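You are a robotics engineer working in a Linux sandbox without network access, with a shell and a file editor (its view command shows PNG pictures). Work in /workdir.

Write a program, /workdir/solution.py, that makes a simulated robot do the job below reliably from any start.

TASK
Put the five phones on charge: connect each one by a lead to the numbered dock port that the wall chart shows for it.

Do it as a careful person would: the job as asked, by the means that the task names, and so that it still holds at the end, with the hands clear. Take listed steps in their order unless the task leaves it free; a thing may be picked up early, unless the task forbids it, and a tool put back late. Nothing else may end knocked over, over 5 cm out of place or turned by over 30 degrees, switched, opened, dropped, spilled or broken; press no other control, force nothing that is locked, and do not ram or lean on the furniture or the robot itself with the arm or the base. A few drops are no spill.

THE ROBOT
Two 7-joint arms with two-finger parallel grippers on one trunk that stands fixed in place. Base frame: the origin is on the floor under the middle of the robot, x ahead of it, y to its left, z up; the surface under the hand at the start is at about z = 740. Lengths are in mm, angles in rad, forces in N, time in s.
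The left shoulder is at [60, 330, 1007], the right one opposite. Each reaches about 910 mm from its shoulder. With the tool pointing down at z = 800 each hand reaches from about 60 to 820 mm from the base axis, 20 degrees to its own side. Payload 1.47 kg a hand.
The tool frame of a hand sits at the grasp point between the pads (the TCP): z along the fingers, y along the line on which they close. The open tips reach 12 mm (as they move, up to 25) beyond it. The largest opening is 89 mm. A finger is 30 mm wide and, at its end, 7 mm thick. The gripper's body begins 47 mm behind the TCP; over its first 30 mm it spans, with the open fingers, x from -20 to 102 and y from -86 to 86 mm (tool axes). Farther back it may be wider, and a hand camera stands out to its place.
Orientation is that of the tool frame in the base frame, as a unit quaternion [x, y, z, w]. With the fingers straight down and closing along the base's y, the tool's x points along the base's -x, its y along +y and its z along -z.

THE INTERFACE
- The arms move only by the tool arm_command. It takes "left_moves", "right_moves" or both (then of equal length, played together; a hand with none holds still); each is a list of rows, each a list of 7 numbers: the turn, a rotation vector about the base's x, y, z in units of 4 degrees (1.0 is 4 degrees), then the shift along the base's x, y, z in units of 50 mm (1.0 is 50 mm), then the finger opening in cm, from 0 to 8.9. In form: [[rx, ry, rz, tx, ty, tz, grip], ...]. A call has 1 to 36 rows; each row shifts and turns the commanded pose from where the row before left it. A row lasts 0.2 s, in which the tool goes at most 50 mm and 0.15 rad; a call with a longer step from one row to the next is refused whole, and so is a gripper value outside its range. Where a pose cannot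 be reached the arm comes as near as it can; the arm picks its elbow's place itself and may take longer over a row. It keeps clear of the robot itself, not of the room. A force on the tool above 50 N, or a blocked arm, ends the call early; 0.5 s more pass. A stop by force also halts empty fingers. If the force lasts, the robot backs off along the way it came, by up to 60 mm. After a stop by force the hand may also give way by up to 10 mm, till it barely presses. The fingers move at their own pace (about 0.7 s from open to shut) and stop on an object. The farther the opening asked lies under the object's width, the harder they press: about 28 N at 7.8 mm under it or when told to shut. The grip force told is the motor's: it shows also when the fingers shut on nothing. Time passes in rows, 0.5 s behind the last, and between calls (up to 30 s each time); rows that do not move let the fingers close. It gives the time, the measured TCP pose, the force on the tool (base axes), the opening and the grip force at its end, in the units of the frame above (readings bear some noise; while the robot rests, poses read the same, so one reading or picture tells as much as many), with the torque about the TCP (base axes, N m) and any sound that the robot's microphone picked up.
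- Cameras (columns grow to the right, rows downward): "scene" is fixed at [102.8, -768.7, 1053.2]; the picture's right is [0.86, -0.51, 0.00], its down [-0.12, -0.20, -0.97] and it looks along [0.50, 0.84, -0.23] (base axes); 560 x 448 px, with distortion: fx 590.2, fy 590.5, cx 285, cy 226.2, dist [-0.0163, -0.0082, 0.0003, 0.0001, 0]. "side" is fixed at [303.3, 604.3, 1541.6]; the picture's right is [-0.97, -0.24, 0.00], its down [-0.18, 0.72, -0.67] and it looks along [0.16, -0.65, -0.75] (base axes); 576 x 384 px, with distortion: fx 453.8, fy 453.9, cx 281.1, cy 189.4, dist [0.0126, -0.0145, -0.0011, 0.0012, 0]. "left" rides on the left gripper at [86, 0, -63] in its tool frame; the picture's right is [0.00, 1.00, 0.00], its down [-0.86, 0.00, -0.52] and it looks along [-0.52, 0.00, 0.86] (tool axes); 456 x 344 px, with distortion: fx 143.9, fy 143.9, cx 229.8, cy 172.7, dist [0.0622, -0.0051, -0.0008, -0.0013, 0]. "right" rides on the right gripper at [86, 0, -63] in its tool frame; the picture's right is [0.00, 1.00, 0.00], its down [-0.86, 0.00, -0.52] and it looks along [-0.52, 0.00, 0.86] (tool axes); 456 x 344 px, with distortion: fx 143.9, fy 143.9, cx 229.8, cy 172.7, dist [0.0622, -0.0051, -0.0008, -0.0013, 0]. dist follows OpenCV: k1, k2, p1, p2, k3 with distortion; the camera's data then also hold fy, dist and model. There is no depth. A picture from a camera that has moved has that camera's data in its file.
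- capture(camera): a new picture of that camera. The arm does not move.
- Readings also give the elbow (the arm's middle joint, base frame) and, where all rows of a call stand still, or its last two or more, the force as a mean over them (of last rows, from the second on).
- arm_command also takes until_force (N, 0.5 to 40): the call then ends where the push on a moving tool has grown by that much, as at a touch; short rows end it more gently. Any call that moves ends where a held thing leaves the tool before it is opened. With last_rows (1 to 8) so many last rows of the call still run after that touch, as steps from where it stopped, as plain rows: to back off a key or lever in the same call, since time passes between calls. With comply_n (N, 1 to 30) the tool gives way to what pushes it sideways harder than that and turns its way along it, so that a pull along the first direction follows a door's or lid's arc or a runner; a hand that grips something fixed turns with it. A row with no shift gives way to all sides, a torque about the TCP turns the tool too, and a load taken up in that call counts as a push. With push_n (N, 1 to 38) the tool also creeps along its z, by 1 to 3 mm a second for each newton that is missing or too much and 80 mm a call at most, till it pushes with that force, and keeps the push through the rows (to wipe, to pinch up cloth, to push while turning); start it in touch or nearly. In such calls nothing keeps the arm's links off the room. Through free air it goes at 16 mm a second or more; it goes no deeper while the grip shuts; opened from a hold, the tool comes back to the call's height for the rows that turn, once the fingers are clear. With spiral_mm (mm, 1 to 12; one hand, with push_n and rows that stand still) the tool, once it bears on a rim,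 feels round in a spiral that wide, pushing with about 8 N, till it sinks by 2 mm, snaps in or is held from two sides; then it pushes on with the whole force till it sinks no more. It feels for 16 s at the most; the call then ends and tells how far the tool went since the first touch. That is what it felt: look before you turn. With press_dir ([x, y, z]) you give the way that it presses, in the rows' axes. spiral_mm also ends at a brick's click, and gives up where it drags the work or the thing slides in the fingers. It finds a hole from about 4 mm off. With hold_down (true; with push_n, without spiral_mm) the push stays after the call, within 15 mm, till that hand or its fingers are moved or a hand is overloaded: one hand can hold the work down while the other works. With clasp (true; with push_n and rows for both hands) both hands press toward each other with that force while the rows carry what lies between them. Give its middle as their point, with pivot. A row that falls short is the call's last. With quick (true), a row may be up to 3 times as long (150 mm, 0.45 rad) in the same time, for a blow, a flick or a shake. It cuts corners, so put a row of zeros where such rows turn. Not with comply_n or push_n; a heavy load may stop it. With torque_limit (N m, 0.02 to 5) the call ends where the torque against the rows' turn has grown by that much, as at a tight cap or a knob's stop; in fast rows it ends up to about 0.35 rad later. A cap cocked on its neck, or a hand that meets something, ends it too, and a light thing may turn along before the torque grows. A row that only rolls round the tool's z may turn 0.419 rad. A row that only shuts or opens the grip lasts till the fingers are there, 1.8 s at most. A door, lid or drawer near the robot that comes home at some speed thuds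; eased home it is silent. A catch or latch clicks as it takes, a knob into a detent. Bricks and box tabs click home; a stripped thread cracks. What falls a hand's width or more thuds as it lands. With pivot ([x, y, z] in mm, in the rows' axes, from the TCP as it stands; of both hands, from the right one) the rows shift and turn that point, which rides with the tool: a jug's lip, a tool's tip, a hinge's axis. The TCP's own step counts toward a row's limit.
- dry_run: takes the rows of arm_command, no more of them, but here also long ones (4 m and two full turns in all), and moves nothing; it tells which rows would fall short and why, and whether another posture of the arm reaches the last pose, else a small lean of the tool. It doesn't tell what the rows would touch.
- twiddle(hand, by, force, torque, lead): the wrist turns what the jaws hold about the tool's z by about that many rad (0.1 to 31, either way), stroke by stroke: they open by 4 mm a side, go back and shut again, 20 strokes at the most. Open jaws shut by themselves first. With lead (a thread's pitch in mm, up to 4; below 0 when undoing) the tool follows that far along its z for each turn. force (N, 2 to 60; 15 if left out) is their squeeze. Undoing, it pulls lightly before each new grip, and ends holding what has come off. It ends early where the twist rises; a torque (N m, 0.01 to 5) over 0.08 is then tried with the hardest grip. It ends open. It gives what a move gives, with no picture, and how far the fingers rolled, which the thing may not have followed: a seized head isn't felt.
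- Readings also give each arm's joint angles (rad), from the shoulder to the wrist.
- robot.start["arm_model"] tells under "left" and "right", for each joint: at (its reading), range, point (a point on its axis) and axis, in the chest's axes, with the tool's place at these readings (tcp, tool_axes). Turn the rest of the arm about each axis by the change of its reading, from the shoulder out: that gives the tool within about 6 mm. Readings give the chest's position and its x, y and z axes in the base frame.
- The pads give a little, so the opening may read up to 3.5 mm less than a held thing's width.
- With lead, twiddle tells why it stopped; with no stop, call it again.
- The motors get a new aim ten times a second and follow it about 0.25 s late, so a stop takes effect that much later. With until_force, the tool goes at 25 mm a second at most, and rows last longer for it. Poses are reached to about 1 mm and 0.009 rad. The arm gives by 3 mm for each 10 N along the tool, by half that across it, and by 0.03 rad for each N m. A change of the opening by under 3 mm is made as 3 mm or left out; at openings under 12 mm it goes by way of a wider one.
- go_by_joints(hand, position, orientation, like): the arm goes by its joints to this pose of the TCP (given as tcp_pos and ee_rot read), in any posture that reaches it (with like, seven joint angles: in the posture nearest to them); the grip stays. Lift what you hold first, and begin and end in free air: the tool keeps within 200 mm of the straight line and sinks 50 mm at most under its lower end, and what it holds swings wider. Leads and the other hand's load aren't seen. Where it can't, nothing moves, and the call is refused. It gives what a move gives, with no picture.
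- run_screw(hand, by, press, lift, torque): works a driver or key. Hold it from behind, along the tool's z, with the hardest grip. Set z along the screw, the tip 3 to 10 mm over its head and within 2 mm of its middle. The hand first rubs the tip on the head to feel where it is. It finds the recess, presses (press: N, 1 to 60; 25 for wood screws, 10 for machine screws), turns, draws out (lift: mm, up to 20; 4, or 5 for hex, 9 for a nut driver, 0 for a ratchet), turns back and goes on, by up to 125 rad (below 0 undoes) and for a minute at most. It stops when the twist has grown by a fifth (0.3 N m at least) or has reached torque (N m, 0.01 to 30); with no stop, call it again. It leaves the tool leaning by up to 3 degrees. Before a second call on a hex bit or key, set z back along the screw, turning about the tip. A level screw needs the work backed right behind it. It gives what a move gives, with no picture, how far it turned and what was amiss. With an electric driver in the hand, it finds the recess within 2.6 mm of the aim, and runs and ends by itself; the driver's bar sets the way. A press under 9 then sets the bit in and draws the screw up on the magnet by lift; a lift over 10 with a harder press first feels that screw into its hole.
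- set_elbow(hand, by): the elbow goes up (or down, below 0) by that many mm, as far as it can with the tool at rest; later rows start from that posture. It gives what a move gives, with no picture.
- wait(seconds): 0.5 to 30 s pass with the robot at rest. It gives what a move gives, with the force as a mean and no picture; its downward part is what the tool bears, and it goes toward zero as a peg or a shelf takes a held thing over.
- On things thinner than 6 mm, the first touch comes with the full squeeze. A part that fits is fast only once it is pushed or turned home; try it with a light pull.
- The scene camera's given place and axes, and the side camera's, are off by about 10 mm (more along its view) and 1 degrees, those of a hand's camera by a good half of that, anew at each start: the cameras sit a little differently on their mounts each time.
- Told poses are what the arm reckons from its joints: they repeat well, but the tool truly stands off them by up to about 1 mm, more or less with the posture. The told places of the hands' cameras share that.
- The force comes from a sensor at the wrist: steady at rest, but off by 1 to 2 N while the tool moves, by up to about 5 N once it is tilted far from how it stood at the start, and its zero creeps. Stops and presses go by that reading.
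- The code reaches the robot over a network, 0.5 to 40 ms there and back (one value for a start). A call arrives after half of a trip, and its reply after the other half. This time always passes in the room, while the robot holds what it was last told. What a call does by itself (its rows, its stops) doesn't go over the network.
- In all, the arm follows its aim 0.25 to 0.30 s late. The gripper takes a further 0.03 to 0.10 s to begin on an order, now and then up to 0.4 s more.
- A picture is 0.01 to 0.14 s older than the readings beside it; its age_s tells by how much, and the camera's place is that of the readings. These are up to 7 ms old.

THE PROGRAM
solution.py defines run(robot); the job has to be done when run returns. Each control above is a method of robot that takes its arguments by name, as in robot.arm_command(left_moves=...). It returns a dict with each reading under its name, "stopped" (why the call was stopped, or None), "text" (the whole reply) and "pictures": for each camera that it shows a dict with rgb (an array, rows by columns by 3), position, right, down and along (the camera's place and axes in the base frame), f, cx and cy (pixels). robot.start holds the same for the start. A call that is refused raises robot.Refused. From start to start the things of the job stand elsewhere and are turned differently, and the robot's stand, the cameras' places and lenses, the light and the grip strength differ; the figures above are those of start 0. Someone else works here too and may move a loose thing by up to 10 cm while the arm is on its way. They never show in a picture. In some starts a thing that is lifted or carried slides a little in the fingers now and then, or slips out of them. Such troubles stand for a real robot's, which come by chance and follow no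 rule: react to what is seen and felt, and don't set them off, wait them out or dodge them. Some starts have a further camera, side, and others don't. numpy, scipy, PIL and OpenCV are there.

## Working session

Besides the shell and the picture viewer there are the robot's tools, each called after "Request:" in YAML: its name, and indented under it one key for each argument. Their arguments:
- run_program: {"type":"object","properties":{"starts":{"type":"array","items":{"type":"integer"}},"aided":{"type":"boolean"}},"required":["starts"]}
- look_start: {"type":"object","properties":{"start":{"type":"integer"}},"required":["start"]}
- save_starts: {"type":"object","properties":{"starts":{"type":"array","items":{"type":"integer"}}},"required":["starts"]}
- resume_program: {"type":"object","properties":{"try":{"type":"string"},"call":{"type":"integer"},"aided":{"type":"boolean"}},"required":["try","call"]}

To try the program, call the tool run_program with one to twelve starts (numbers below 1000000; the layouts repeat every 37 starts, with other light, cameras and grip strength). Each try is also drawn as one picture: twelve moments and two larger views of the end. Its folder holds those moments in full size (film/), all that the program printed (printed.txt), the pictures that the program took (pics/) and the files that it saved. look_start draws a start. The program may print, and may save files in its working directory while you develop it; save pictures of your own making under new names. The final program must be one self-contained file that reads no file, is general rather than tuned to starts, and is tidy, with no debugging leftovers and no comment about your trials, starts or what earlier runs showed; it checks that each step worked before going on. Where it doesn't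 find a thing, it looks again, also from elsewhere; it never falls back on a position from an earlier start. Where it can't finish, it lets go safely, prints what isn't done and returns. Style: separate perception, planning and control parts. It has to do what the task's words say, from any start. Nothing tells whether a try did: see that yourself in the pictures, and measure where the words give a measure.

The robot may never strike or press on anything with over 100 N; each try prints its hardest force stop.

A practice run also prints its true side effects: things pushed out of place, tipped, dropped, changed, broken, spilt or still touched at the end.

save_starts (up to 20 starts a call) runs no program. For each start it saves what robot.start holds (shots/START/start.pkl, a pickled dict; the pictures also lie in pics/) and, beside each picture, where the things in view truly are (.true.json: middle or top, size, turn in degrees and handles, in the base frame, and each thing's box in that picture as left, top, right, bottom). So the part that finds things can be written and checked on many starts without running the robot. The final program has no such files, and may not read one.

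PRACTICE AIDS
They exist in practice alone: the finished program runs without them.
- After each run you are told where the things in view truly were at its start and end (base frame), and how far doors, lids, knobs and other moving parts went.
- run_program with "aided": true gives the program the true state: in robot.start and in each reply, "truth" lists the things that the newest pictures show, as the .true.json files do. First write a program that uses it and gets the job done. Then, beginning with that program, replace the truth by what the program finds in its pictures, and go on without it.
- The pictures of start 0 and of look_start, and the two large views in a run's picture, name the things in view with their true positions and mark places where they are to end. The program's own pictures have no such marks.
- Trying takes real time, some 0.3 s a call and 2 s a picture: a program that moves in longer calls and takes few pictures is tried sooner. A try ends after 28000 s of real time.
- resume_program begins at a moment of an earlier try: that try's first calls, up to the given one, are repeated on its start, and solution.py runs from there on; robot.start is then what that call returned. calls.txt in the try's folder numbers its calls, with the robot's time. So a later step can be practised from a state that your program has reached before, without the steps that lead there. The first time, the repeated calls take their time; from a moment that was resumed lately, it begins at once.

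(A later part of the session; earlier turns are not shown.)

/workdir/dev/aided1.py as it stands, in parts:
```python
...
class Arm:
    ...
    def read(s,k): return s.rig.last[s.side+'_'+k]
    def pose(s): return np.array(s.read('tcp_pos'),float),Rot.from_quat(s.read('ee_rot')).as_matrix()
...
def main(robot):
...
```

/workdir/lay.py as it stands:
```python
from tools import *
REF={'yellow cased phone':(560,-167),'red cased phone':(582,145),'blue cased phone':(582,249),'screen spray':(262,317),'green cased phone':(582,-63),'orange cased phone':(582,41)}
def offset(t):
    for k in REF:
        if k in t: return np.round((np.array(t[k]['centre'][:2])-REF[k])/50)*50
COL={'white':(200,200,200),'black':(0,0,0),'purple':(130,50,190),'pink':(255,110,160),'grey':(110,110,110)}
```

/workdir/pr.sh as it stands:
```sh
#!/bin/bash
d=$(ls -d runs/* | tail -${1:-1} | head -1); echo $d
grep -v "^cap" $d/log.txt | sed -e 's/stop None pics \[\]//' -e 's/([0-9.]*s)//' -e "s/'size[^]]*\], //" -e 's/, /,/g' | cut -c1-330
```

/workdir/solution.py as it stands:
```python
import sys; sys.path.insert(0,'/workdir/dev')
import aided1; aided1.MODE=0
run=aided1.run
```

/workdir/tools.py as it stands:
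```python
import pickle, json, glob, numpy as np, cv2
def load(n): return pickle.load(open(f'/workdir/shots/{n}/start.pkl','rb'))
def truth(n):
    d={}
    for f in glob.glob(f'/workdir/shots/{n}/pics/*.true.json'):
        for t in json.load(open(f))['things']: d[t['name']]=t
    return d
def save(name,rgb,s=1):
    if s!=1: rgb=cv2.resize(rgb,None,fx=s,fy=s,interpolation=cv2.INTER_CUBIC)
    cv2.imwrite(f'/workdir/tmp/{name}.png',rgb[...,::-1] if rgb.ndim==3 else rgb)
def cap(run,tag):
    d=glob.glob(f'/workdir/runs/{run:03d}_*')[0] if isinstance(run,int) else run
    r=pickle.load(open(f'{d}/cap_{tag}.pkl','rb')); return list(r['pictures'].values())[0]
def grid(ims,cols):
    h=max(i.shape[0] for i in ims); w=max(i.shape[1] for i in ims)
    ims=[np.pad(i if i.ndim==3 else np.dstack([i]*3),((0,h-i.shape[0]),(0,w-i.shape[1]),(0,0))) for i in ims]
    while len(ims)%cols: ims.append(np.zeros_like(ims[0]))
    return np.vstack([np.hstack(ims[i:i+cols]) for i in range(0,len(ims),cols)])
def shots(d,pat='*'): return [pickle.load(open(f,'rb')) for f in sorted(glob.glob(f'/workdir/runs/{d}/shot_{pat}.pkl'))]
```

```bash
mkdir -p /workdir/src; cd /workdir; cat > src/00_head.py <<'E'
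"""Put five phones on charge: lead each one to the dock port that the wall chart gives it.

Parts: known things, geometry, perception, planning, control, and the job itself.
Lengths are in mm, forces in N and angles in degrees unless a name says otherwise.

The dock frame has its origin on the table, under the middle of the dock's face:
x points into the dock, y along it to the left and z up.
"""
from dataclasses import dataclass, field

import cv2
import numpy as np
from scipy import ndimage
from scipy.optimize import least_squares, linear_sum_assignment, minimize
from scipy.spatial.transform import Rotation

E
cat > src/20_geometry.py <<'E'

# ======================================================================================
# Geometry
# ======================================================================================

UP = np.array([0.0, 0.0, 1.0])


def turn(axis, degrees):
    return Rotation.from_euler(axis, degrees, degrees=True).as_matrix()


def heading(yaw):
    return np.array([np.cos(np.radians(yaw)), np.sin(np.radians(yaw)), 0.0])


def wrap(degrees):
    return (degrees + 180.0) % 360.0 - 180.0


def hand_axes(yaw=0.0, tilt=0.0, roll=0.0):
    """Tool axes: fingers down and the camera behind them, then tilted ahead, rolled and yawed."""
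    return turn("z", yaw) @ turn("x", roll) @ turn("y", -tilt) @ np.diag([-1.0, 1.0, -1.0])


@dataclass
class Pose:
    """A frame, given by its origin and its axes (columns) in an outer frame."""
    origin: np.ndarray
    axes: np.ndarray

    def __post_init__(self):
        self.origin = np.array(self.origin, float)

    def outer(self, points):
        return np.asarray(points, float) @ self.axes.T + self.origin

    def inner(self, points):
        return (np.asarray(points, float) - self.origin) @ self.axes

    def __matmul__(self, other):
        return Pose(self.outer(other.origin), self.axes @ other.axes)

    def inverse(self):
        return Pose(self.inner(np.zeros(3)), self.axes.T)

    def shifted(self, by):
        return Pose(self.origin + by, self.axes)


class Kinematics:
    """One arm's model: finds a posture, elbow out and clear of the joint limits, for a pose."""

    EASY_POSTURE = np.array([1.6, -0.7, -1.15, 2.2, -0.6, 1.1, -2.0])
    STIFFNESS = np.array([0.6, 1.0, 0.3, 0.0, 0.2, 0.0, 0.0])
    LIMIT_MARGIN = 0.55

    def __init__(self, start, side):
        model = start["arm_model"][side]
        self.chest = Pose(start["chest position"], np.array(start["chest axes"]).T)
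        self.at = np.array(model["at"])
        self.axis = np.array(model["axis"]) / np.linalg.norm(model["axis"], axis=1)[:, None]
        self.point = np.array(model["point"])
        self.low, self.high = np.array(model["range"]).T
        axes = Rotation.from_matrix(np.array(model["tool_axes"]).T).as_matrix()
        self.tool = Pose(model["tcp"], axes)

    def _forward(self, joints):
        """The tool's pose and its Jacobian, in the chest's axes."""
        turns = Rotation.from_rotvec(self.axis * (joints - self.at)[:, None]).as_matrix()
        frame, axes, points = Pose(np.zeros(3), np.eye(3)), [], []
        for rotation, axis, point in zip(turns, self.axis, self.point):
            axes.append(frame.axes @ axis)
            points.append(frame.outer(point))
            frame = frame @ Pose(point - rotation @ point, rotation)
        tool = frame @ self.tool
        return tool, np.vstack([np.cross(axes, tool.origin - points).T, np.transpose(axes)])

    def posture(self, pose):
        """Joint angles for a pose in the base frame and the least room to a limit (rad), or None."""
        goal = self.chest.inverse() @ pose
        weight = np.repeat([0.1, 30.0], 3)

        def crowding(joints):
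            return (np.maximum(joints - self.high + self.LIMIT_MARGIN, 0)
                    + np.minimum(joints - self.low - self.LIMIT_MARGIN, 0))

        def residual(joints):
            tool = self._forward(joints)[0]
            miss = np.r_[tool.origin - goal.origin,
                         Rotation.from_matrix(tool.axes @ goal.axes.T).as_rotvec()]
            return np.r_[weight * miss, 0.1 * self.STIFFNESS * (joints - self.EASY_POSTURE),
                         0.4 * crowding(joints)]

        def jacobian(joints):
            return np.vstack([weight[:, None] * self._forward(joints)[1], np.diag(0.1 * self.STIFFNESS),
                              np.diag(0.4 * (crowding(joints) != 0))])

        for wrist in (-2.0, 1.0):
            seed = np.r_[self.EASY_POSTURE[:6], wrist]
            fit = least_squares(residual, seed, jacobian, bounds=(self.low, self.high), max_nfev=60,
                                ftol=1e-5)
            if np.abs(fit.fun[:6]).max() < 0.1:
                return fit.x, float(np.minimum(fit.x - self.low, self.high - fit.x).min())
        return None
E
cat > mk.py <<'E'
import glob,sys
def source(): return ''.join(open(f).read() for f in sorted(glob.glob('/workdir/src/*.py')))
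open('/workdir/main.py','w').write(source())
if len(sys.argv)>1:
    open('/workdir/solution.py','w').write(source()+''.join(open(f'/workdir/dev/{a}.py').read() for a in sys.argv[1:] if a!='final'))
E
python mk.py; python - <<'E'
from lay import *; from main import *
import time
np.set_printoptions(suppress=True,linewidth=200,precision=2)
s=load(0)
for side,sg in(('left',1),('right',-1)):
  k=Kinematics(s,side)
  for x,y,yaw in [(470,400,0),(470,330,0),(470,200,0),(470,0,0),(470,-150,0),(470,-250,0),(570,350,0),(570,0,0),(570,-120,0),(570,-160,0),(380,330,-25),(380,330,-45),(380,200,-45),(380,200,-70),(380,0,-70),(380,200,90),(380,200,180),(380,200,-120),(300,100,0)][::1 if sg==1 else 4]:
    t=time.time(); r=k.posture(Pose([x,sg*y,766],hand_axes(sg*yaw))); print(side,x,y,yaw,r and (r[0],round(r[1],2)),round(time.time()-t,3))
E
```

```text
left 470 400 0 (array([ 1.64, -0.86, -1.81,  2.35, -1.14,  0.94, -2.53]), 0.53) 0.006
left 470 330 0 (array([ 1.82, -0.75, -1.85,  2.38, -1.06,  0.85, -2.4 ]), 0.65) 0.014
left 470 200 0 (array([ 2.18, -0.81, -1.88,  2.31, -1.08,  0.9 , -2.09]), 0.85) 0.017
left 470 0 0 (array([ 0.8 ,  0.49, -0.13,  2.01,  0.1 ,  0.64, -2.54]), 0.52) 0.023
left 470 -150 0 (array([ 1.04,  0.8 , -0.23,  1.48,  0.22,  0.88, -2.4 ]), 0.65) 0.022
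left 470 -250 0 (array([ 1.03,  1.16, -0.18,  0.82,  0.18,  1.17, -2.25]), 0.81) 0.024
left 570 350 0 (array([ 2.08, -0.91, -2.  ,  2.  , -1.04,  0.99, -2.51]), 0.54) 0.006
left 570 0 0 (array([ 2.85, -1.43, -1.7 ,  1.53, -1.42,  1.45, -1.93]), 0.21) 0.013
left 570 -120 0 (array([ 0.84,  0.99, -0.2 ,  1.14,  0.19,  1.03, -2.51]), 0.54) 0.017
left 570 -160 0 (array([ 0.86,  1.14, -0.2 ,  0.86,  0.2 ,  1.16, -2.45]), 0.6) 0.023
left 380 330 -25 (array([ 1.44, -1.13, -1.59,  2.66, -1.37,  1.18, -2.66]), 0.4) 0.011
left 380 330 -45 (array([ 1.44, -1.35, -1.57,  2.65, -1.47,  1.38, -2.98]), 0.07) 0.008
left 380 200 -45 (array([ 1.92, -1.1 , -1.63,  2.58, -1.35,  1.15, -2.64]), 0.42) 0.008
left 380 200 -70 (array([ 1.91, -1.37, -1.58,  2.57, -1.47,  1.4 , -3.04]), 0.02) 0.009
left 380 0 -70 (array([ 2.65, -1.33, -1.66,  2.17, -1.42,  1.36, -2.71]), 0.34) 0.017
left 380 200 90 (array([ 1.4 ,  0.07, -0.98,  2.7 ,  0.16,  0.41, -1.3 ]), 0.46) 0.013
left 380 200 180 (array([ 1.4 ,  0.07, -0.98,  2.7 ,  0.16,  0.41,  0.27]), 0.46) 0.003
left 380 200 -120 (array([ 1.4 ,  0.07, -0.98,  2.7 ,  0.15,  0.41,  1.32]), 0.46) 0.02
left 300 100 0 (array([ 2.31, -0.4 , -1.68,  2.69, -0.81,  0.56, -1.8 ]), 0.47) 0.022
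right 470 400 0 (array([ 1.63, -0.86, -1.81,  2.35, -1.14,  0.94, -2.53]), 0.53) 0.005
right 470 -150 0 (array([ 1.04,  0.8 , -0.23,  1.49,  0.22,  0.88, -2.4 ]), 0.65) 0.022
right 570 -120 0 (array([ 0.84,  0.99, -0.2 ,  1.14,  0.19,  1.03, -2.51]), 0.54) 0.016
right 380 200 -45 (array([ 1.91, -1.1 , -1.63,  2.58, -1.35,  1.15, -2.64]), 0.42) 0.008
right 380 200 180 (array([ 1.4 ,  0.07, -0.98,  2.7 ,  0.16,  0.41,  0.27]), 0.46) 0.003
```

```bash
cd /workdir; python - <<'E'
import re
s=open('src/20_geometry.py').read()
s=s.replace("EASY_POSTURE = np.array([1.6, -0.7, -1.15, 2.2, -0.6, 1.1, -2.0])\n    STIFFNESS = np.array([0.6, 1.0, 0.3, 0.0, 0.2, 0.0, 0.0])","EASY_POSTURE = np.array([-0.5, 0.7, 1.0, 2.2, -0.8, 0.9, -2.0])\n    STIFFNESS = np.array([0.0, 0.5, 1.0, 0.0, 0.0, 0.0, 0.0])")
s=s.replace("""        self.low, self.high = np.array(model["range"]).T
""","""        self.low, self.high = np.array(model["range"]).T
        self.low[1] = 0.0  # the shoulder stays on one side of its singular posture
""")
open('src/20_geometry.py','w').write(s)
E
python mk.py; python - <<'E'
from lay import *; from main import *
import time
np.set_printoptions(suppress=True,linewidth=200,precision=2)
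s=load(0)
for side,sg in(('left',1),('right',-1)):
  k=Kinematics(s,side)
  for x,y,z,yaw,tilt in [(470,400,766,0,0),(470,330,766,0,0),(470,200,766,0,0),(470,0,766,0,0),(470,-150,766,0,0),(470,-250,766,0,0),(570,350,766,0,0),(570,0,766,0,0),(570,-120,766,0,0),(570,-160,766,0,0),(380,330,766,-25,0),(380,330,766,-45,0),(380,200,766,-45,0),(380,200,766,-70,0),(380,0,766,-70,0),(380,200,766,90,0),(380,200,766,180,0),(380,200,766,-120,0),(300,100,766,0,0),(330,500,1020,30,0),(400,200,950,0,20),(580,20,1085,0,55),(680,20,1085,0,55),(450,330,880,0,-15),(550,-30,880,0,-15)][::1 if sg==1 else 6]:
    t=time.time(); r=k.posture(Pose([x,sg*y,z],hand_axes(sg*yaw,tilt))); print(side,x,y,z,yaw,tilt,r and (r[0],round(r[1],2)),round(time.time()-t,3))
E
```

```text
left 470 400 766 0 0 (array([-1.5 ,  0.84,  1.32,  2.35, -1.13,  0.93, -2.53]), 0.52) 0.024
left 470 330 766 0 0 (array([-1.23,  0.57,  1.17,  2.41, -0.88,  0.7 , -2.51]), 0.54) 0.007
left 470 200 766 0 0 (array([-0.8 ,  0.55,  1.07,  2.34, -0.81,  0.69, -2.26]), 0.55) 0.015
left 470 0 766 0 0 (array([-0.2 ,  0.8 ,  0.98,  1.95, -0.87,  0.89, -1.9 ]), 0.8) 0.006
left 470 -150 766 0 0 (array([ 0.23,  1.06,  0.94,  1.43, -0.91,  1.11, -1.81]), 1.0) 0.023
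left 470 -250 766 0 0 (array([ 0.64,  1.3 ,  0.85,  0.77, -0.85,  1.31, -1.92]), 0.75) 0.023
left 570 350 766 0 0 (array([-1.05,  0.89,  1.13,  2.  , -1.02,  0.97, -2.52]), 0.53) 0.017
left 570 0 766 0 0 (array([-0.13,  1.  ,  0.95,  1.57, -0.9 ,  1.06, -2.07]), 0.99) 0.015
left 570 -120 766 0 0 (array([ 0.24,  1.21,  0.94,  1.09, -0.93,  1.24, -2.04]), 0.85) 0.015
left 570 -160 766 0 0 (array([ 0.41,  1.32,  0.94,  0.81, -0.94,  1.33, -2.08]), 0.74) 0.023
left 380 330 766 -25 0 (array([-1.7 ,  1.33,  1.57,  2.65, -1.46,  1.35, -2.63]), 0.42) 0.016
left 380 330 766 -45 0 (array([-1.69,  1.51,  1.59,  2.65, -1.53,  1.52, -2.97]), 0.08) 0.008
left 380 200 766 -45 0 (array([-1.23,  1.24,  1.54,  2.57, -1.41,  1.28, -2.61]), 0.44) 0.011
left 380 200 766 -70 0 (array([-1.23,  1.5 ,  1.58,  2.57, -1.53,  1.52, -3.03]), 0.02) 0.008
left 380 0 766 -70 0 (array([-0.49,  1.34,  1.48,  2.17, -1.42,  1.37, -2.71]), 0.34) 0.011
left 380 200 766 90 0 (array([-1.15,  0.52,  1.41,  2.63, -0.94,  0.65, -0.51]), 0.52) 0.023
left 380 200 766 180 0 (array([-1.16,  0.55,  1.42,  2.62, -0.97,  0.68,  1.08]), 0.54) 0.022
left 380 200 766 -120 0 (array([ 0.92,  0.5 , -0.7 ,  2.17, -2.61, -0.65, -2.24]), 0.44) 0.008
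left 300 100 766 0 0 (array([-0.87,  0.68,  1.48,  2.65, -1.1 ,  0.78, -1.6 ]), 0.51) 0.024
left 330 500 1020 30 0 (array([-2.3 ,  1.14,  2.28,  2.31, -0.77,  1.72, -2.38]), 0.68) 0.015
left 400 200 950 0 20 (array([-1.41,  1.23,  2.17,  2.6 , -1.23,  1.46, -1.83]), 0.56) 0.019
left 580 20 1085 0 55 (array([-0.79,  0.54,  1.73,  2.  , -1.58,  1.06, -1.56]), 0.54) 0.007
left 680 20 1085 0 55 (array([-0.4 ,  0.53,  1.21,  1.69, -1.53,  0.88, -1.71]), 0.53) 0.007
left 450 330 880 0 -15 (array([-1.39,  0.83,  1.62,  2.15, -0.74,  1.43, -2.53]), 0.53) 0.012
left 550 -30 880 0 -15 (array([ 0.05,  0.98,  0.97,  1.15, -0.56,  1.53, -2.24]), 0.81) 0.01
right 470 400 766 0 0 (array([-1.5 ,  0.85,  1.32,  2.35, -1.13,  0.93, -2.53]), 0.52) 0.023
right 570 350 766 0 0 (array([-1.05,  0.89,  1.13,  2.  , -1.02,  0.97, -2.52]), 0.53) 0.018
right 380 200 766 -45 0 (array([-1.23,  1.25,  1.54,  2.57, -1.42,  1.28, -2.61]), 0.44) 0.011
right 300 100 766 0 0 (array([-0.87,  0.69,  1.48,  2.65, -1.11,  0.78, -1.6 ]), 0.51) 0.023
right 550 -30 880 0 -15 (array([ 0.05,  0.98,  0.97,  1.16, -0.56,  1.53, -2.24]), 0.81) 0.01
```

```bash
cd /workdir; sed -i 's/        self.low\[1\] = 0.0  # the shoulder stays on one side of its singular posture/        self.low[[1, 5]] = 0.0  # shoulder and wrist stay on one side of their singular postures/' src/20_geometry.py
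cat > src/60_control.py <<'E'

# ======================================================================================
# Control
# ======================================================================================

class Arm:
    """One arm. Rows are relative to the commanded pose, so that pose is tracked as `aim`."""

    MAX_ROWS = 36
    MAX_TURN = 0.12

    def __init__(self, robot, side):
        self.robot, self.side = robot, side
        self.sign = 1 if side == "left" else -1
        self.kinematics = Kinematics(robot.start, side)
        self.reply = robot.start
        self.aim = self.pose
        self.opening = min(self.width, 89.0)
        self.mount = np.zeros(6)

    def _read(self, name):
        return self.reply[f"{self.side}_{name}"]

    @property
    def pose(self):
        return Pose(self._read("tcp_pos"), Rotation.from_quat(self._read("ee_rot")).as_matrix())

    @property
    def width(self):
        return float(self._read("width"))

    @property
    def force(self):
        return np.array(self.reply.get(f"{self.side}_mean force", self._read("contact_force")), float)

    @property
    def heard_snap(self):
        return "snap" in str(self.reply.get("heard", ""))

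    def _rows(self, poses, step):
        rows, last = [], self.aim
        for pose in poses:
            shift = pose.origin - last.origin
            spin = Rotation.from_matrix(pose.axes @ last.axes.T).as_rotvec()
            count = int(max(1, np.ceil(np.linalg.norm(shift) / step),
                            np.ceil(np.linalg.norm(spin) / self.MAX_TURN)))
            row = np.r_[np.degrees(spin) / 4 / count, shift / 50 / count, self.opening / 10]
            rows += [row.tolist()] * count
            last = pose
        return rows

    def move(self, *poses, step=35.0, opening=None, rest=0, pressing=False, **options):
        """Go straight through the poses; tells whether the last one was reached without a stop."""
        if opening is not None:
            self.opening = float(np.clip(opening, 0, 89))
        rows = self._rows(poses, step) + [[0.0] * 6 + [self.opening / 10]] * rest
        for first in range(0, len(rows), self.MAX_ROWS):
            self.reply = self.robot.arm_command(
                **{f"{self.side}_moves": rows[first:first + self.MAX_ROWS]}, **options)
            if self.reply["stopped"] or "out of reach" in self.reply["text"]:
                self.aim = self.pose
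                return False
        if poses:
            self.aim = poses[-1]
        if not pressing:
            error = self.pose.origin - self.aim.origin
            if np.linalg.norm(error) > 4.0:
                self.aim = self.pose
                return False
            self.aim = self.aim.shifted(0.25 * error)
        return True

    def shift(self, by, **options):
        return self.move(self.aim.shifted(by), **options)

    def set_opening(self, opening, **options):
        self.move(opening=opening, rest=2, **options)

    def travel(self, pose):
        """Go through free air by the joints, into an easy posture; tells whether it got there."""
        found = self.kinematics.posture(pose)
        if found is None:
            return False
        try:
            self.reply = self.robot.go_by_joints(
                hand=self.side, position=pose.origin.tolist(),
                orientation=Rotation.from_matrix(pose.axes).as_quat().tolist(), like=found[0].tolist())
        except self.robot.Refused:
            return self.move(pose)
        arrived = not self.reply["stopped"] and np.linalg.norm(self.pose.origin - pose.origin) < 4.0
        self.aim = pose if arrived else self.pose
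        return arrived

    def look(self):
        picture = self.robot.capture(camera=self.side)["pictures"][self.side]
        return View(picture, self.pose, self.mount, self.width)
E
cat > src/30_view.py <<'E'

class View:
    def __init__(self,*a): pass
E
cat > dev/wrap.py <<'E'


# ---- development recorder
import sys as _sys, pickle as _pickle, traceback as _tb, time as _time
class _Rec:
    def __init__(s, robot):
        s.r = robot; s.start = robot.start; s.Refused = robot.Refused; s.n = 0; s.calls = 0; s.last = robot.start; s.tag = ''; s.truth = {}
        for t in robot.start.get('truth') or []: s.truth[t['name']] = t
    def __getattr__(s, name):
        f = getattr(s.r, name)
        def call(**k):
            try: r = f(**k)
            except s.Refused as e:
                print('   REFUSED', name, str(e)[:300]); raise
            s.calls += 1
            for t in r.get('truth') or []: s.truth[t['name']] = t
            if name == 'capture':
                s.n += 1; c = k['camera']
                tag = s.tag or _sys._getframe(2).f_code.co_name
                _pickle.dump(dict(pic=r['pictures'][c], truth=r.get('truth'), state={a: b for a, b in s.last.items() if a not in ('pictures', 'text', 'truth')}, cam=c, tag=tag), open(f'shot_{s.n:03d}_{c}_{tag}.pkl', 'wb'))
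                print(f'   #{s.calls} shot {s.n} {c} {tag}')
            elif name == 'dry_run': print('   dry', r['text'][:200])
            else:
                s.last = r; h = k.get('hand') or ('left' if 'left_moves' in k else 'right')
                R = Rotation.from_quat(r[h + '_ee_rot']).as_matrix() @ np.diag([-1., 1, -1])
                ex = [l for l in r['text'].split('\n') if l and not l.startswith(('left_', 'right_', 'chest', 'time_s', 'right joints', 'left joints'))]
                print(f"   #{s.calls} {name[:3]} {h[0]} t{r['time_s']:.0f}", r[h + '_tcp_pos'], Rotation.from_matrix(R).as_euler('ZYX', degrees=True).round(1).tolist(), 'F', r.get(h + '_mean force', r[h + '_contact_force']), 'w', r[h + '_width'], 'q', np.round(r[h + '_joint angles'], 1).tolist() if name != 'arm_command' else round(r[h + '_joint angles'][6], 1), ' | '.join(ex)[:160])
            return r
        return call
_run = globals().get('run')
def run(robot):
    _sys.stdout = open('log.txt', 'w', buffering=1); t0 = _time.time()
    try: (globals().get('dev_run') or _run)(_Rec(robot))
    except Exception: _tb.print_exc(file=_sys.stdout)
    print('REAL', round(_time.time() - t0), 'cpu', round(_time.process_time()))
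E
cat > dev/collect.py <<'E'

REF={'yellow cased phone':(560,-167),'red cased phone':(582,145),'blue cased phone':(582,249),'screen spray':(262,317),'green cased phone':(582,-63),'orange cased phone':(582,41)}
def dev_run(robot):
    t=[t for t in robot.start['truth'] if t['name'] in REF][0]; off=np.r_[np.array(t['centre'][:2])-REF[t['name']],0]; print('OFF',off)
    D=Pose(np.array([498,41,740.])+off,np.eye(3))
    arms=[Arm(robot,s) for s in ('left','right')]
    def look(a,tag): robot.tag=tag; a.look()
    for a in arms:
        a.travel(Pose([430,a.sign*330,1000],hand_axes(0,10))); a.set_opening(24); look(a,'first')
    for a in arms:
        y=a.sign*90-52
        for i,(x,dy,z,yaw,tilt) in enumerate([(-80,0,150,0,0),(-60,-a.sign*50,90,0,25),(-70,0,80,30*a.sign,0),(-70,a.sign*40,80,-30*a.sign,0),(-90,0,80,0,-25)]):
            p=D@Pose([x,y+dy,z],hand_axes(yaw,tilt))
            (a.travel if i==0 else a.move)(p); look(a,f'cal{i}')
        a.shift([0,0,70])
        if a.sign==1:
            a.travel(D@Pose([70,0,345],hand_axes(0,55))); look(a,'chart')
        for Y in ((30,190) if a.sign==1 else (-130,-290)):
            a.travel(D@Pose([-45,Y,130],hand_axes(0,-15))); look(a,'survey')
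        names=[n for n in robot.truth if n.endswith('plug')]
        names=[n for n in names if (n.split()[1] in('white','black','purple'))==(a.sign==1)]
        for j,n in enumerate(names):
            t=robot.truth[n]; yaw=wrap(t['yaw']+90); u=heading(yaw); c=np.r_[t['centre'][:2],0]
            if a.sign==1 and c[1]-off[1]>240: continue
            if j%2==0:
                a.move(Pose(c+60*u+[0,0,850],hand_axes(yaw))); look(a,'over')
                a.move(Pose(c-5*u+[0,0,845],hand_axes(yaw)),Pose(c-5*u+[0,0,790],hand_axes(yaw))); look(a,'near'); a.shift([0,0,70])
        a.shift([0,0,30])
        a.travel(Pose([330,a.sign*500,1020],hand_axes(30*a.sign)))
E
python mk.py collect wrap; tail -5 solution.py
```

```text
def run(robot):
    _sys.stdout = open('log.txt', 'w', buffering=1); t0 = _time.time()
    try: (globals().get('dev_run') or _run)(_Rec(robot))
    except Exception: _tb.print_exc(file=_sys.stdout)
    print('REAL', round(_time.time() - t0), 'cpu', round(_time.process_time()))
```

Request:
run_program:
  starts: [10]
  aided: true

```text
start 10: the program ran to its end; ended at 67 s after 67 calls; force stops 0; side effects: none; picture: runs/010_start10/film.png
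truly, at the start (base frame, mm): white charging lead middle [348.0, 118.0, 743.0]; wide white plug middle [463.0, 141.0, 745.0], turned -91.0 degrees; slim white plug middle [461.0, 92.0, 744.0], turned -91.0 degrees; black charging lead middle [416.0, 121.0, 743.0]; wide black plug middle [530.0, 96.0, 744.0], turned -113.0 degrees; slim black plug middle [508.0, 46.0, 744.0], turned -115.0 degrees; purple charging lead middle [436.0, -43.0, 743.0]; wide purple plug middle [536.0, -15.0, 744.0], turned -68.0 degrees; slim purple plug middle [556.0, -65.0, 744.0], turned -68.0 degrees; pink charging lead middle [367.0, -84.0, 742.0]; wide pink plug middle [473.0, -31.0, 744.0], turned -77.0 degrees; slim pink plug middle [485.0, -84.0, 744.0], turned -77.0 degrees; grey charging lead middle [371.0, -303.0, 742.0]; wide grey plug middle [445.0, -212.0, 744.0], turned -53.0 degrees; round grey plug middle [482.0, -253.0, 744.0], turned -53.0 degrees; screen spray middle [362.0, 267.0, 793.0], turned -90.0 degrees
truly, at the end (base frame, mm): white charging lead middle [348.0, 118.0, 743.0]; wide white plug middle [463.0, 141.0, 745.0], turned -91.0 degrees; slim white plug middle [461.0, 92.0, 744.0], turned -91.0 degrees; black charging lead middle [416.0, 121.0, 743.0]; wide black plug middle [530.0, 96.0, 744.0], turned -113.0 degrees; slim black plug middle [508.0, 46.0, 744.0], turned -115.0 degrees; purple charging lead middle [436.0, -43.0, 743.0]; wide purple plug middle [536.0, -15.0, 744.0], turned -68.0 degrees; slim purple plug middle [556.0, -65.0, 744.0], turned -68.0 degrees; pink charging lead middle [367.0, -84.0, 742.0]; wide pink plug middle [473.0, -31.0, 744.0], turned -77.0 degrees; slim pink plug middle [485.0, -84.0, 744.0], turned -77.0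 degrees; grey charging lead middle [371.0, -303.0, 742.0]; wide grey plug middle [445.0, -212.0, 744.0], turned -53.0 degrees; round grey plug middle [482.0, -253.0, 744.0], turned -53.0 degrees; swab tube middle [362.0, 433.0, 780.0], turned -90.0 degrees
```

```bash
cd /workdir; ./pr.sh | grep -v shot
```

```text
runs/010_start10
OFF [100. -50.   0.]
   #1 go_ l t4 [429.8,330.4,1000.9] [0.1,-10.4,-0.2] F [0.0,-0.1,0.1] w 88.7 q [-1.8,1.1,2.2,2.4,-1.0,1.5,-2.3] 
   #2 arm l t6 [429.8,330.2,1000.7] [0.1,-10.1,-0.1] F [0.03,-0.03,-0.08] w 23.5 q -2.3 
   #4 go_ r t10 [430.0,-330.2,1000.0] [0.0,-10.1,-0.1] F [0.0,0.4,-0.6] w 88.7 q [-1.7,1.1,2.2,2.4,-1.0,1.5,-2.3] 
   #5 arm r t11 [430.1,-330.1,1000.0] [0.0,-10.1,-0.1] F [-0.16,0.45,-0.5] w 23.5 q -2.3 
   #7 go_ l t14 [518.1,29.1,890.1] [-0.2,-0.0,-0.1] F [0.2,0.1,-0.1] w 23.5 q [-0.3,0.6,1.0,1.8,-0.5,1.1,-2.2] 
   #9 arm l t15 [538.0,-21.9,830.2] [-0.2,-25.0,0.2] F [0.0,0.0,0.1] w 23.5 q -1.7 
   #11 arm l t17 [527.7,29.1,819.9] [29.9,0.1,-0.2] F [-0.3,0.1,0.0] w 23.5 q -1.7 
   #13 arm l t20 [527.7,69.2,820.2] [-30.0,-0.1,-0.1] F [-0.1,-0.1,0.0] w 23.5 q -2.7 
   #15 arm l t22 [508.0,28.6,819.5] [0.2,25.2,0.1] F [0.4,0.1,0.0] w 23.5 q -2.3 
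   #17 arm l t22 [508.0,28.3,890.1] [-0.1,25.1,-0.2] F [-0.1,0.0,0.0] w 23.5 q -2.3 
   #18 go_ l t24 [668.0,-9.2,1085.6] [0.4,-54.9,-0.4] F [0.0,0.0,-0.2] w 23.5 q [-0.3,0.5,1.1,1.7,-1.5,0.9,-1.7] 
   #20 go_ l t26 [552.3,20.4,870.0] [0.0,14.9,0.1] F [0.0,-0.1,0.0] w 23.5 q [-0.1,0.9,1.0,1.3,-0.5,1.4,-2.3] 
   #22 go_ l t28 [552.8,181.2,870.2] [0.1,14.9,0.1] F [0.1,0.4,-0.3] w 23.5 q [-0.5,0.7,1.0,1.7,-0.5,1.3,-2.5] 
   #24 arm l t29 [523.0,140.4,849.8] [-0.9,0.0,0.1] F [-0.4,0.0,-0.2] w 23.5 q -2.4 
   #26 arm l t30 [457.4,141.3,789.5] [-1.0,0.2,0.1] F [-0.1,-0.1,-0.2] w 23.5 q -2.2 
   #28 arm l t31 [458.3,141.8,860.0] [-0.8,-0.1,0.0] F [0.3,0.1,-0.3] w 23.5 q -2.4 
   #29 arm l t33 [585.4,72.6,849.1] [-22.8,-0.2,-0.1] F [-0.2,0.3,0.1] w 23.5 q -2.7 
   #31 arm l t34 [525.9,98.0,790.1] [-23.0,0.1,-0.1] F [0.0,-0.2,0.0] w 23.5 q -2.6 
   #33 arm l t35 [525.8,97.7,859.7] [-23.0,-0.0,-0.1] F [-0.3,0.1,-0.2] w 23.5 q -2.6 
   #34 arm l t37 [591.4,7.2,850.5] [22.3,-0.2,0.1] F [-0.1,0.0,0.1] w 23.5 q -1.9 
   #36 arm l t39 [531.3,-17.1,789.7] [22.1,-0.2,0.1] F [-0.2,-0.4,0.0] w 23.5 q -1.7 
   #38 arm l t40 [530.7,-16.7,860.0] [22.0,-0.0,0.1] F [-0.2,0.0,-0.1] w 23.5 q -1.8 
   #39 arm l t40 [530.6,-17.0,890.6] [21.9,0.0,0.0] F [-0.2,-0.1,0.1] w 23.5 q -1.8 
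   #40 go_ l t44 [329.4,499.6,1020.2] [29.8,0.0,-0.1] F [-0.1,-0.1,-0.1] w 23.5 q [-2.3,1.2,2.3,2.3,-0.8,1.8,-2.4] 
   #41 go_ r t46 [517.9,-151.0,890.4] [-0.1,-0.0,-0.1] F [-0.1,0.1,0.1] w 23.5 q [-0.8,0.5,1.3,2.0,-0.6,1.0,-2.3] 
   #43 arm r t47 [537.9,-101.1,830.3] [-0.3,-24.8,-0.0] F [-0.8,0.3,-0.3] w 23.5 q -1.7 
   #45 arm r t49 [527.3,-151.4,819.6] [-30.0,0.0,0.0] F [-0.1,-0.3,-0.1] w 23.5 q -1.8 
   #47 arm r t51 [527.7,-189.6,819.9] [30.3,-0.1,-0.0] F [-0.4,-0.2,-0.2] w 23.5 q -2.8 
   #49 arm r t53 [507.4,-151.1,819.9] [0.1,25.1,0.0] F [0.5,-0.1,-0.2] w 23.5 q -2.4 
   #51 arm r t54 [507.9,-151.3,889.5] [0.1,25.0,0.0] F [-0.1,-0.4,-0.1] w 23.5 q -2.4 
   #52 go_ r t55 [552.6,-139.1,869.9] [0.2,15.1,-0.1] F [-0.1,0.1,-0.2] w 23.5 q [-0.4,0.7,1.0,1.6,-0.5,1.4,-2.5] 
   #54 go_ r t56 [553.1,-299.2,870.2] [0.2,14.8,0.0] F [0.0,-0.3,-0.1] w 23.5 q [-0.9,0.9,1.3,1.7,-0.8,1.5,-2.6] 
   #56 arm r t59 [530.9,-16.4,850.9] [13.1,-0.2,-0.0] F [-0.7,0.0,-0.3] w 23.5 q -2.2 
   #58 arm r t60 [468.1,-32.2,789.5] [13.0,-0.1,-0.0] F [-0.3,0.4,-0.2] w 23.5 q -2.1 
   #60 arm r t61 [468.5,-32.6,860.3] [13.0,-0.2,0.1] F [0.0,-0.2,-0.2] w 23.5 q -2.1 
   #61 arm r t62 [492.6,-175.4,850.5] [37.2,0.1,0.1] F [-0.3,0.2,0.0] w 23.5 q -2.8 
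   #63 arm r t64 [440.7,-214.5,789.8] [37.0,0.3,0.1] F [0.0,0.1,-0.1] w 23.5 q -2.7 
   #65 arm r t65 [441.1,-215.4,859.9] [37.0,0.0,-0.1] F [0.1,-0.1,-0.3] w 23.5 q -2.8 
   #66 arm r t66 [440.6,-214.8,890.0] [37.0,0.1,0.0] F [0.0,0.0,-0.2] w 23.5 q -2.8 
   #67 go_ r t67 [329.5,-500.3,1019.9] [-30.3,-0.1,0.1] F [-0.2,0.5,0.0] w 23.5 q [-2.3,1.2,2.3,2.3,-0.8,1.8,-2.3] 
REAL 45 cpu 1
```

Request:
run_program:
  starts: [61,63,68,69,71,58]
  aided: true

```text
start 61: the program ran to its end; ended at 66 s after 62 calls; force stops 0; side effects: none; picture: runs/011_start61/film.png
truly, at the start (base frame, mm): white charging lead middle [303.0, 404.0, 742.0]; wide white plug middle [421.0, 403.0, 744.0], turned -104.0 degrees; slim white plug middle [408.0, 350.0, 744.0], turned -104.0 degrees; black charging lead middle [317.0, 223.0, 742.0]; wide black plug middle [419.0, 281.0, 744.0], turned -74.0 degrees; slim black plug middle [434.0, 229.0, 744.0], turned -74.0 degrees; purple charging lead middle [344.0, 93.0, 743.0]; wide purple plug middle [455.0, 131.0, 744.0], turned -85.0 degrees; slim purple plug middle [461.0, 77.0, 744.0], turned -84.0 degrees; pink charging lead middle [272.0, 110.0, 742.0]; wide pink plug middle [375.0, 167.0, 744.0], turned -74.0 degrees; slim pink plug middle [390.0, 115.0, 744.0], turned -75.0 degrees; grey charging lead middle [309.0, -84.0, 742.0]; wide grey plug middle [424.0, -59.0, 744.0], turned -91.0 degrees; round grey plug middle [427.0, -113.0, 744.0], turned -91.0 degrees; yellow cased phone middle [560.0, -67.0, 789.0], turned -90.0 degrees
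truly, at the end (base frame, mm): white charging lead middle [303.0, 404.0, 742.0]; wide white plug middle [421.0, 403.0, 744.0], turned -104.0 degrees; slim white plug middle [408.0, 350.0, 744.0], turned -104.0 degrees; black charging lead middle [317.0, 223.0, 742.0]; wide black plug middle [419.0, 281.0, 744.0], turned -74.0 degrees; slim black plug middle [434.0, 229.0, 744.0], turned -74.0 degrees; purple charging lead middle [344.0, 93.0, 743.0]; wide purple plug middle [455.0, 131.0, 744.0], turned -85.0 degrees; slim purple plug middle [461.0, 77.0, 744.0], turned -84.0 degrees; pink charging lead middle [272.0, 110.0, 742.0]; wide pink plug middle [375.0, 167.0, 744.0], turned -74.0 degrees; slim pink plug middle [390.0, 115.0, 744.0], turned -75.0 degrees; grey charging lead middle [309.0, -84.0, 742.0]; wide grey plug middle [424.0, -59.0, 744.0], turned -91.0 degrees; round grey plug middle [427.0, -113.0, 744.0], turned -91.0 degrees; screen spray middle [262.0, 417.0, 793.0], turned -90.0 degrees

start 63: the program ran to its end; ended at 70 s after 67 calls; force stops 0; side effects: none; picture: runs/011_start63/film.png
truly, at the start (base frame, mm): white charging lead middle [259.0, 96.0, 742.0]; wide white plug middle [372.0, 129.0, 744.0], turned -87.0 degrees; slim white plug middle [375.0, 75.0, 744.0], turned -87.0 degrees; black charging lead middle [252.0, -88.0, 742.0]; wide black plug middle [370.0, -87.0, 744.0], turned -103.0 degrees; slim black plug middle [358.0, -140.0, 744.0], turned -103.0 degrees; purple charging lead middle [333.0, -108.0, 745.0]; wide purple plug middle [437.0, -57.0, 744.0], turned -77.0 degrees; slim purple plug middle [449.0, -110.0, 744.0], turned -77.0 degrees; pink charging lead middle [327.0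, -212.0, 743.0]; wide pink plug middle [439.0, -175.0, 744.0], turned -86.0 degrees; slim pink plug middle [443.0, -229.0, 744.0], turned -86.0 degrees; grey charging lead middle [265.0, -239.0, 742.0]; wide grey plug middle [379.0, -209.0, 744.0], turned -89.0 degrees; round grey plug middle [385.0, -263.0, 744.0], turned -89.0 degrees; yellow cased phone middle [560.0, -267.0, 789.0], turned -90.0 degrees
truly, at the end (base frame, mm): white charging lead middle [259.0, 96.0, 742.0]; wide white plug middle [372.0, 129.0, 744.0], turned -87.0 degrees; slim white plug middle [375.0, 75.0, 744.0], turned -87.0 degrees; black charging lead middle [252.0, -88.0, 742.0]; wide black plug middle [370.0, -87.0, 744.0], turned -103.0 degrees; slim black plug middle [358.0, -140.0, 744.0], turned -103.0 degrees; purple charging lead middle [333.0, -108.0, 745.0]; wide purple plug middle [437.0, -57.0, 744.0], turned -77.0 degrees; slim purple plug middle [449.0, -110.0, 744.0], turned -77.0 degrees; pink charging lead middle [327.0, -212.0, 743.0]; wide pink plug middle [439.0, -175.0, 744.0], turned -86.0 degrees; slim pink plug middle [443.0, -229.0, 744.0], turned -86.0 degrees; grey charging lead middle [265.0, -239.0, 742.0]; wide grey plug middle [379.0, -209.0, 744.0], turned -89.0 degrees; round grey plug middle [385.0, -263.0, 744.0], turned -89.0 degrees; cleaning putty pot middle [262.0, 449.0, 761.0], turned -90.0 degrees

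start 68: the program ran to its end; ended at 70 s after 67 calls; force stops 0; side effects: none; picture: runs/011_start68/film.png
truly, at the start (base frame, mm): white charging lead middle [251.0, 120.0, 742.0]; wide white plug middle [344.0, 190.0, 744.0], turned -66.0 degrees; slim white plug middle [366.0, 141.0, 744.0], turned -66.0 degrees; black charging lead middle [322.0, 44.0, 742.0]; wide black plug middle [425.0, 117.0, 744.0], turned -60.0 degrees; slim black plug middle [426.0, 62.0, 744.0], turned -58.0 degrees; purple charging lead middle [337.0, -30.0, 742.0]; wide purple plug middle [448.0, 1.0, 744.0], turned -85.0 degrees; slim purple plug middle [454.0, -52.0, 744.0], turned -87.0 degrees; pink charging lead middle [255.0, -57.0, 743.0]; wide pink plug middle [376.0, -40.0, 744.0], turned -93.0 degrees; slim pink plug middle [360.0, -101.0, 744.0], turned -96.0 degrees; grey charging lead middle [303.0, -227.0, 742.0]; wide grey plug middle [420.0, -210.0, 744.0], turned -95.0 degrees; round grey plug middle [419.0, -264.0, 744.0], turned -95.0 degrees; red cased phone middle [582.0, 95.0, 789.0], turned -90.0 degrees
truly, at the end (base frame, mm): white charging lead middle [251.0, 120.0, 742.0]; wide white plug middle [344.0, 190.0, 744.0], turned -66.0 degrees; slim white plug middle [366.0, 141.0, 744.0], turned -66.0 degrees; black charging lead middle [322.0, 44.0, 742.0]; wide black plug middle [425.0, 117.0, 744.0], turned -60.0 degrees; slim black plug middle [426.0, 62.0, 744.0], turned -58.0 degrees; purple charging lead middle [337.0, -30.0, 742.0]; wide purple plug middle [448.0, 1.0, 744.0], turned -85.0 degrees; slim purple plug middle [454.0, -52.0, 744.0], turned -87.0 degrees; pink charging lead middle [255.0, -57.0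, 743.0]; wide pink plug middle [376.0, -40.0, 744.0], turned -93.0 degrees; slim pink plug middle [360.0, -101.0, 744.0], turned -96.0 degrees; grey charging lead middle [303.0, -227.0, 742.0]; wide grey plug middle [420.0, -210.0, 744.0], turned -95.0 degrees; round grey plug middle [419.0, -264.0, 744.0], turned -95.0 degrees; swab tube middle [262.0, 433.0, 780.0], turned -90.0 degrees

start 69: the program ran to its end; ended at 67 s after 62 calls; force stops 0; side effects: none; picture: runs/011_start69/film.png
truly, at the start (base frame, mm): white charging lead middle [384.0, 376.0, 742.0]; wide white plug middle [505.0, 393.0, 744.0], turned -107.0 degrees; slim white plug middle [489.0, 341.0, 744.0], turned -107.0 degrees; black charging lead middle [374.0, 276.0, 742.0]; wide black plug middle [482.0, 230.0, 744.0], turned -127.0 degrees; slim black plug middle [450.0, 186.0, 744.0], turned -127.0 degrees; purple charging lead middle [352.0, 54.0, 743.0]; wide purple plug middle [438.0, 121.0, 744.0], turned -74.0 degrees; slim purple plug middle [476.0, 77.0, 744.0], turned -68.0 degrees; pink charging lead middle [356.0, 52.0, 745.0]; wide pink plug middle [468.0, 40.0, 744.0], turned 87.0 degrees; slim pink plug middle [454.0, -4.0, 744.0], turned 58.0 degrees; grey charging lead middle [367.0, -37.0, 743.0]; wide grey plug middle [474.0, -86.0, 744.0], turned -127.0 degrees; round grey plug middle [444.0, -132.0, 744.0], turned -127.0 degrees; screen spray middle [312.0, 417.0, 793.0], turned -90.0 degrees
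truly, at the end (base frame, mm): white charging lead middle [384.0, 376.0, 742.0]; wide white plug middle [505.0, 393.0, 744.0], turned -107.0 degrees; slim white plug middle [489.0, 341.0, 744.0], turned -107.0 degrees; black charging lead middle [374.0, 276.0, 742.0]; wide black plug middle [482.0, 230.0, 744.0], turned -127.0 degrees; slim black plug middle [450.0, 186.0, 744.0], turned -127.0 degrees; purple charging lead middle [352.0, 54.0, 743.0]; wide purple plug middle [438.0, 121.0, 744.0], turned -74.0 degrees; slim purple plug middle [476.0, 77.0, 744.0], turned -68.0 degrees; pink charging lead middle [356.0, 52.0, 745.0]; wide pink plug middle [468.0, 40.0, 744.0], turned 87.0 degrees; slim pink plug middle [454.0, -4.0, 744.0], turned 58.0 degrees; grey charging lead middle [367.0, -37.0, 743.0]; wide grey plug middle [474.0, -86.0, 744.0], turned -127.0 degrees; round grey plug middle [444.0, -132.0, 744.0], turned -127.0 degrees; dust brush middle [312.0, 530.0, 784.0], turned -90.0 degrees

start 71: the program ran to its end; ended at 65 s after 62 calls; force stops 0; side effects: none; picture: runs/011_start71/film.png
truly, at the start (base frame, mm): white charging lead middle [323.0, 271.0, 742.0]; wide white plug middle [445.0, 278.0, 744.0], turned -113.0 degrees; slim white plug middle [424.0, 228.0, 744.0], turned -113.0 degrees; black charging lead middle [300.0, 160.0, 742.0]; wide black plug middle [417.0, 145.0, 744.0], turned -110.0 degrees; slim black plug middle [398.0, 95.0, 744.0], turned -110.0 degrees; purple charging lead middle [333.0, 14.0, 742.0]; wide purple plug middle [446.0, 46.0, 744.0], turned -87.0 degrees; slim purple plug middle [448.0, -8.0, 744.0], turned -87.0 degrees; pink charging lead middle [259.0, -25.0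, 743.0]; wide pink plug middle [371.0, 10.0, 744.0], turned -86.0 degrees; slim pink plug middle [375.0, -44.0, 744.0], turned -86.0 degrees; grey charging lead middle [338.0, -274.0, 742.0]; wide grey plug middle [423.0, -192.0, 744.0], turned -59.0 degrees; round grey plug middle [454.0, -236.0, 744.0], turned -59.0 degrees; blue cased phone middle [582.0, 249.0, 789.0], turned -90.0 degrees
truly, at the end (base frame, mm): white charging lead middle [323.0, 271.0, 742.0]; wide white plug middle [445.0, 278.0, 744.0], turned -113.0 degrees; slim white plug middle [424.0, 228.0, 744.0], turned -113.0 degrees; black charging lead middle [300.0, 160.0, 742.0]; wide black plug middle [417.0, 145.0, 744.0], turned -110.0 degrees; slim black plug middle [398.0, 95.0, 744.0], turned -110.0 degrees; purple charging lead middle [333.0, 14.0, 742.0]; wide purple plug middle [446.0, 46.0, 744.0], turned -87.0 degrees; slim purple plug middle [448.0, -8.0, 744.0], turned -87.0 degrees; pink charging lead middle [259.0, -25.0, 743.0]; wide pink plug middle [371.0, 10.0, 744.0], turned -86.0 degrees; slim pink plug middle [375.0, -44.0, 744.0], turned -86.0 degrees; grey charging lead middle [338.0, -274.0, 742.0]; wide grey plug middle [423.0, -192.0, 744.0], turned -59.0 degrees; round grey plug middle [454.0, -236.0, 744.0], turned -59.0 degrees; swab tube middle [262.0, 483.0, 780.0], turned -90.0 degrees

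start 58: the program ran to its end; ended at 72 s after 67 calls; force stops 0; side effects: none; picture: runs/011_start58/film.png
truly, at the start (base frame, mm): white charging lead middle [347.0, 225.0, 742.0]; wide white plug middle [465.0, 228.0, 744.0], turned -102.0 degrees; slim white plug middle [454.0, 175.0, 744.0], turned -102.0 degrees; black charging lead middle [438.0, 142.0, 743.0]; wide black plug middle [527.0, 213.0, 744.0], turned -61.0 degrees; slim black plug middle [553.0, 166.0, 744.0], turned -61.0 degrees; purple charging lead middle [433.0, 28.0, 743.0]; wide purple plug middle [518.0, 109.0, 744.0], turned -58.0 degrees; slim purple plug middle [545.0, 64.0, 744.0], turned -63.0 degrees; pink charging lead middle [397.0, -32.0, 743.0]; wide pink plug middle [513.0, -21.0, 745.0], turned -94.0 degrees; slim pink plug middle [507.0, -74.0, 744.0], turned -99.0 degrees; grey charging lead middle [398.0, -231.0, 742.0]; wide grey plug middle [485.0, -152.0, 744.0], turned -61.0 degrees; round grey plug middle [515.0, -197.0, 744.0], turned -61.0 degrees; screen spray middle [362.0, 367.0, 793.0], turned -90.0 degrees
truly, at the end (base frame, mm): white charging lead middle [347.0, 225.0, 742.0]; wide white plug middle [465.0, 228.0, 744.0], turned -102.0 degrees; slim white plug middle [454.0, 175.0, 744.0], turned -102.0 degrees; black charging lead middle [438.0, 142.0, 743.0]; wide black plug middle [527.0, 213.0, 744.0], turned -61.0 degrees; slim black plug middle [553.0, 166.0, 744.0], turned -61.0 degrees; purple charging lead middle [433.0, 28.0, 743.0]; wide purple plug middle [518.0, 109.0, 744.0], turned -58.0 degrees; slim purple plug middle [545.0, 64.0, 744.0], turned -63.0 degrees; pink charging lead middle [397.0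, -32.0, 743.0]; wide pink plug middle [513.0, -21.0, 745.0], turned -94.0 degrees; slim pink plug middle [507.0, -74.0, 744.0], turned -99.0 degrees; grey charging lead middle [398.0, -231.0, 742.0]; wide grey plug middle [485.0, -152.0, 744.0], turned -61.0 degrees; round grey plug middle [515.0, -197.0, 744.0], turned -61.0 degrees; swab tube middle [362.0, 533.0, 780.0], turned -90.0 degrees
```

```bash
cd /workdir; grep -l -E "REFUSED|Traceback|reach" runs/01[01]*/log.txt; grep -h -E "REFUSED|Traceback|reach" runs/01[01]*/log.txt | cut -c1-300; ls runs; python - <<'E'
from lay import *
import os
ims=[]
for d in sorted(glob.glob('runs/01[01]*'))[:7:2]:
    d=os.path.basename(d)
    ims+=[shots(d,'*left_first')[0]['pic']['rgb'],shots(d,'*left_cal1')[0]['pic']['rgb'],shots(d,'*left_chart')[0]['pic']['rgb'],shots(d,'*left_survey')[0]['pic']['rgb']]
save('a',grid(ims,4))
E
```

```text
runs/011_start69/log.txt
   #51 arm r t56 [461.6, -65.1, 860.8] [78.1, 8.7, 7.3] F [-0.1, -0.5, -0.8] w 23.9 q -3.1 right hand out of reach, approached as far as the arm can: row 12 (row 12: joint 7 at its end (1 is at the shoulder); short by 6.0 mm and 0.087 rad)
   #53 arm r t57 [461.6, -65.4, 861.1] [78.1, 8.9, 7.2] F [-0.2, -0.6, -0.6] w 23.9 q -3.1 right hand out of reach, approached as far as the arm can: row 1 (row 1: joint 7 at its end (1 is at the shoulder); short by 7.0 mm and 0.122 rad)
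003_start0
004_start0
005_start0
006_start0
007_start0
008_start0
009_start0
009_start7
010_start10
011_start58
011_start61
011_start63
011_start68
011_start69
011_start71
```

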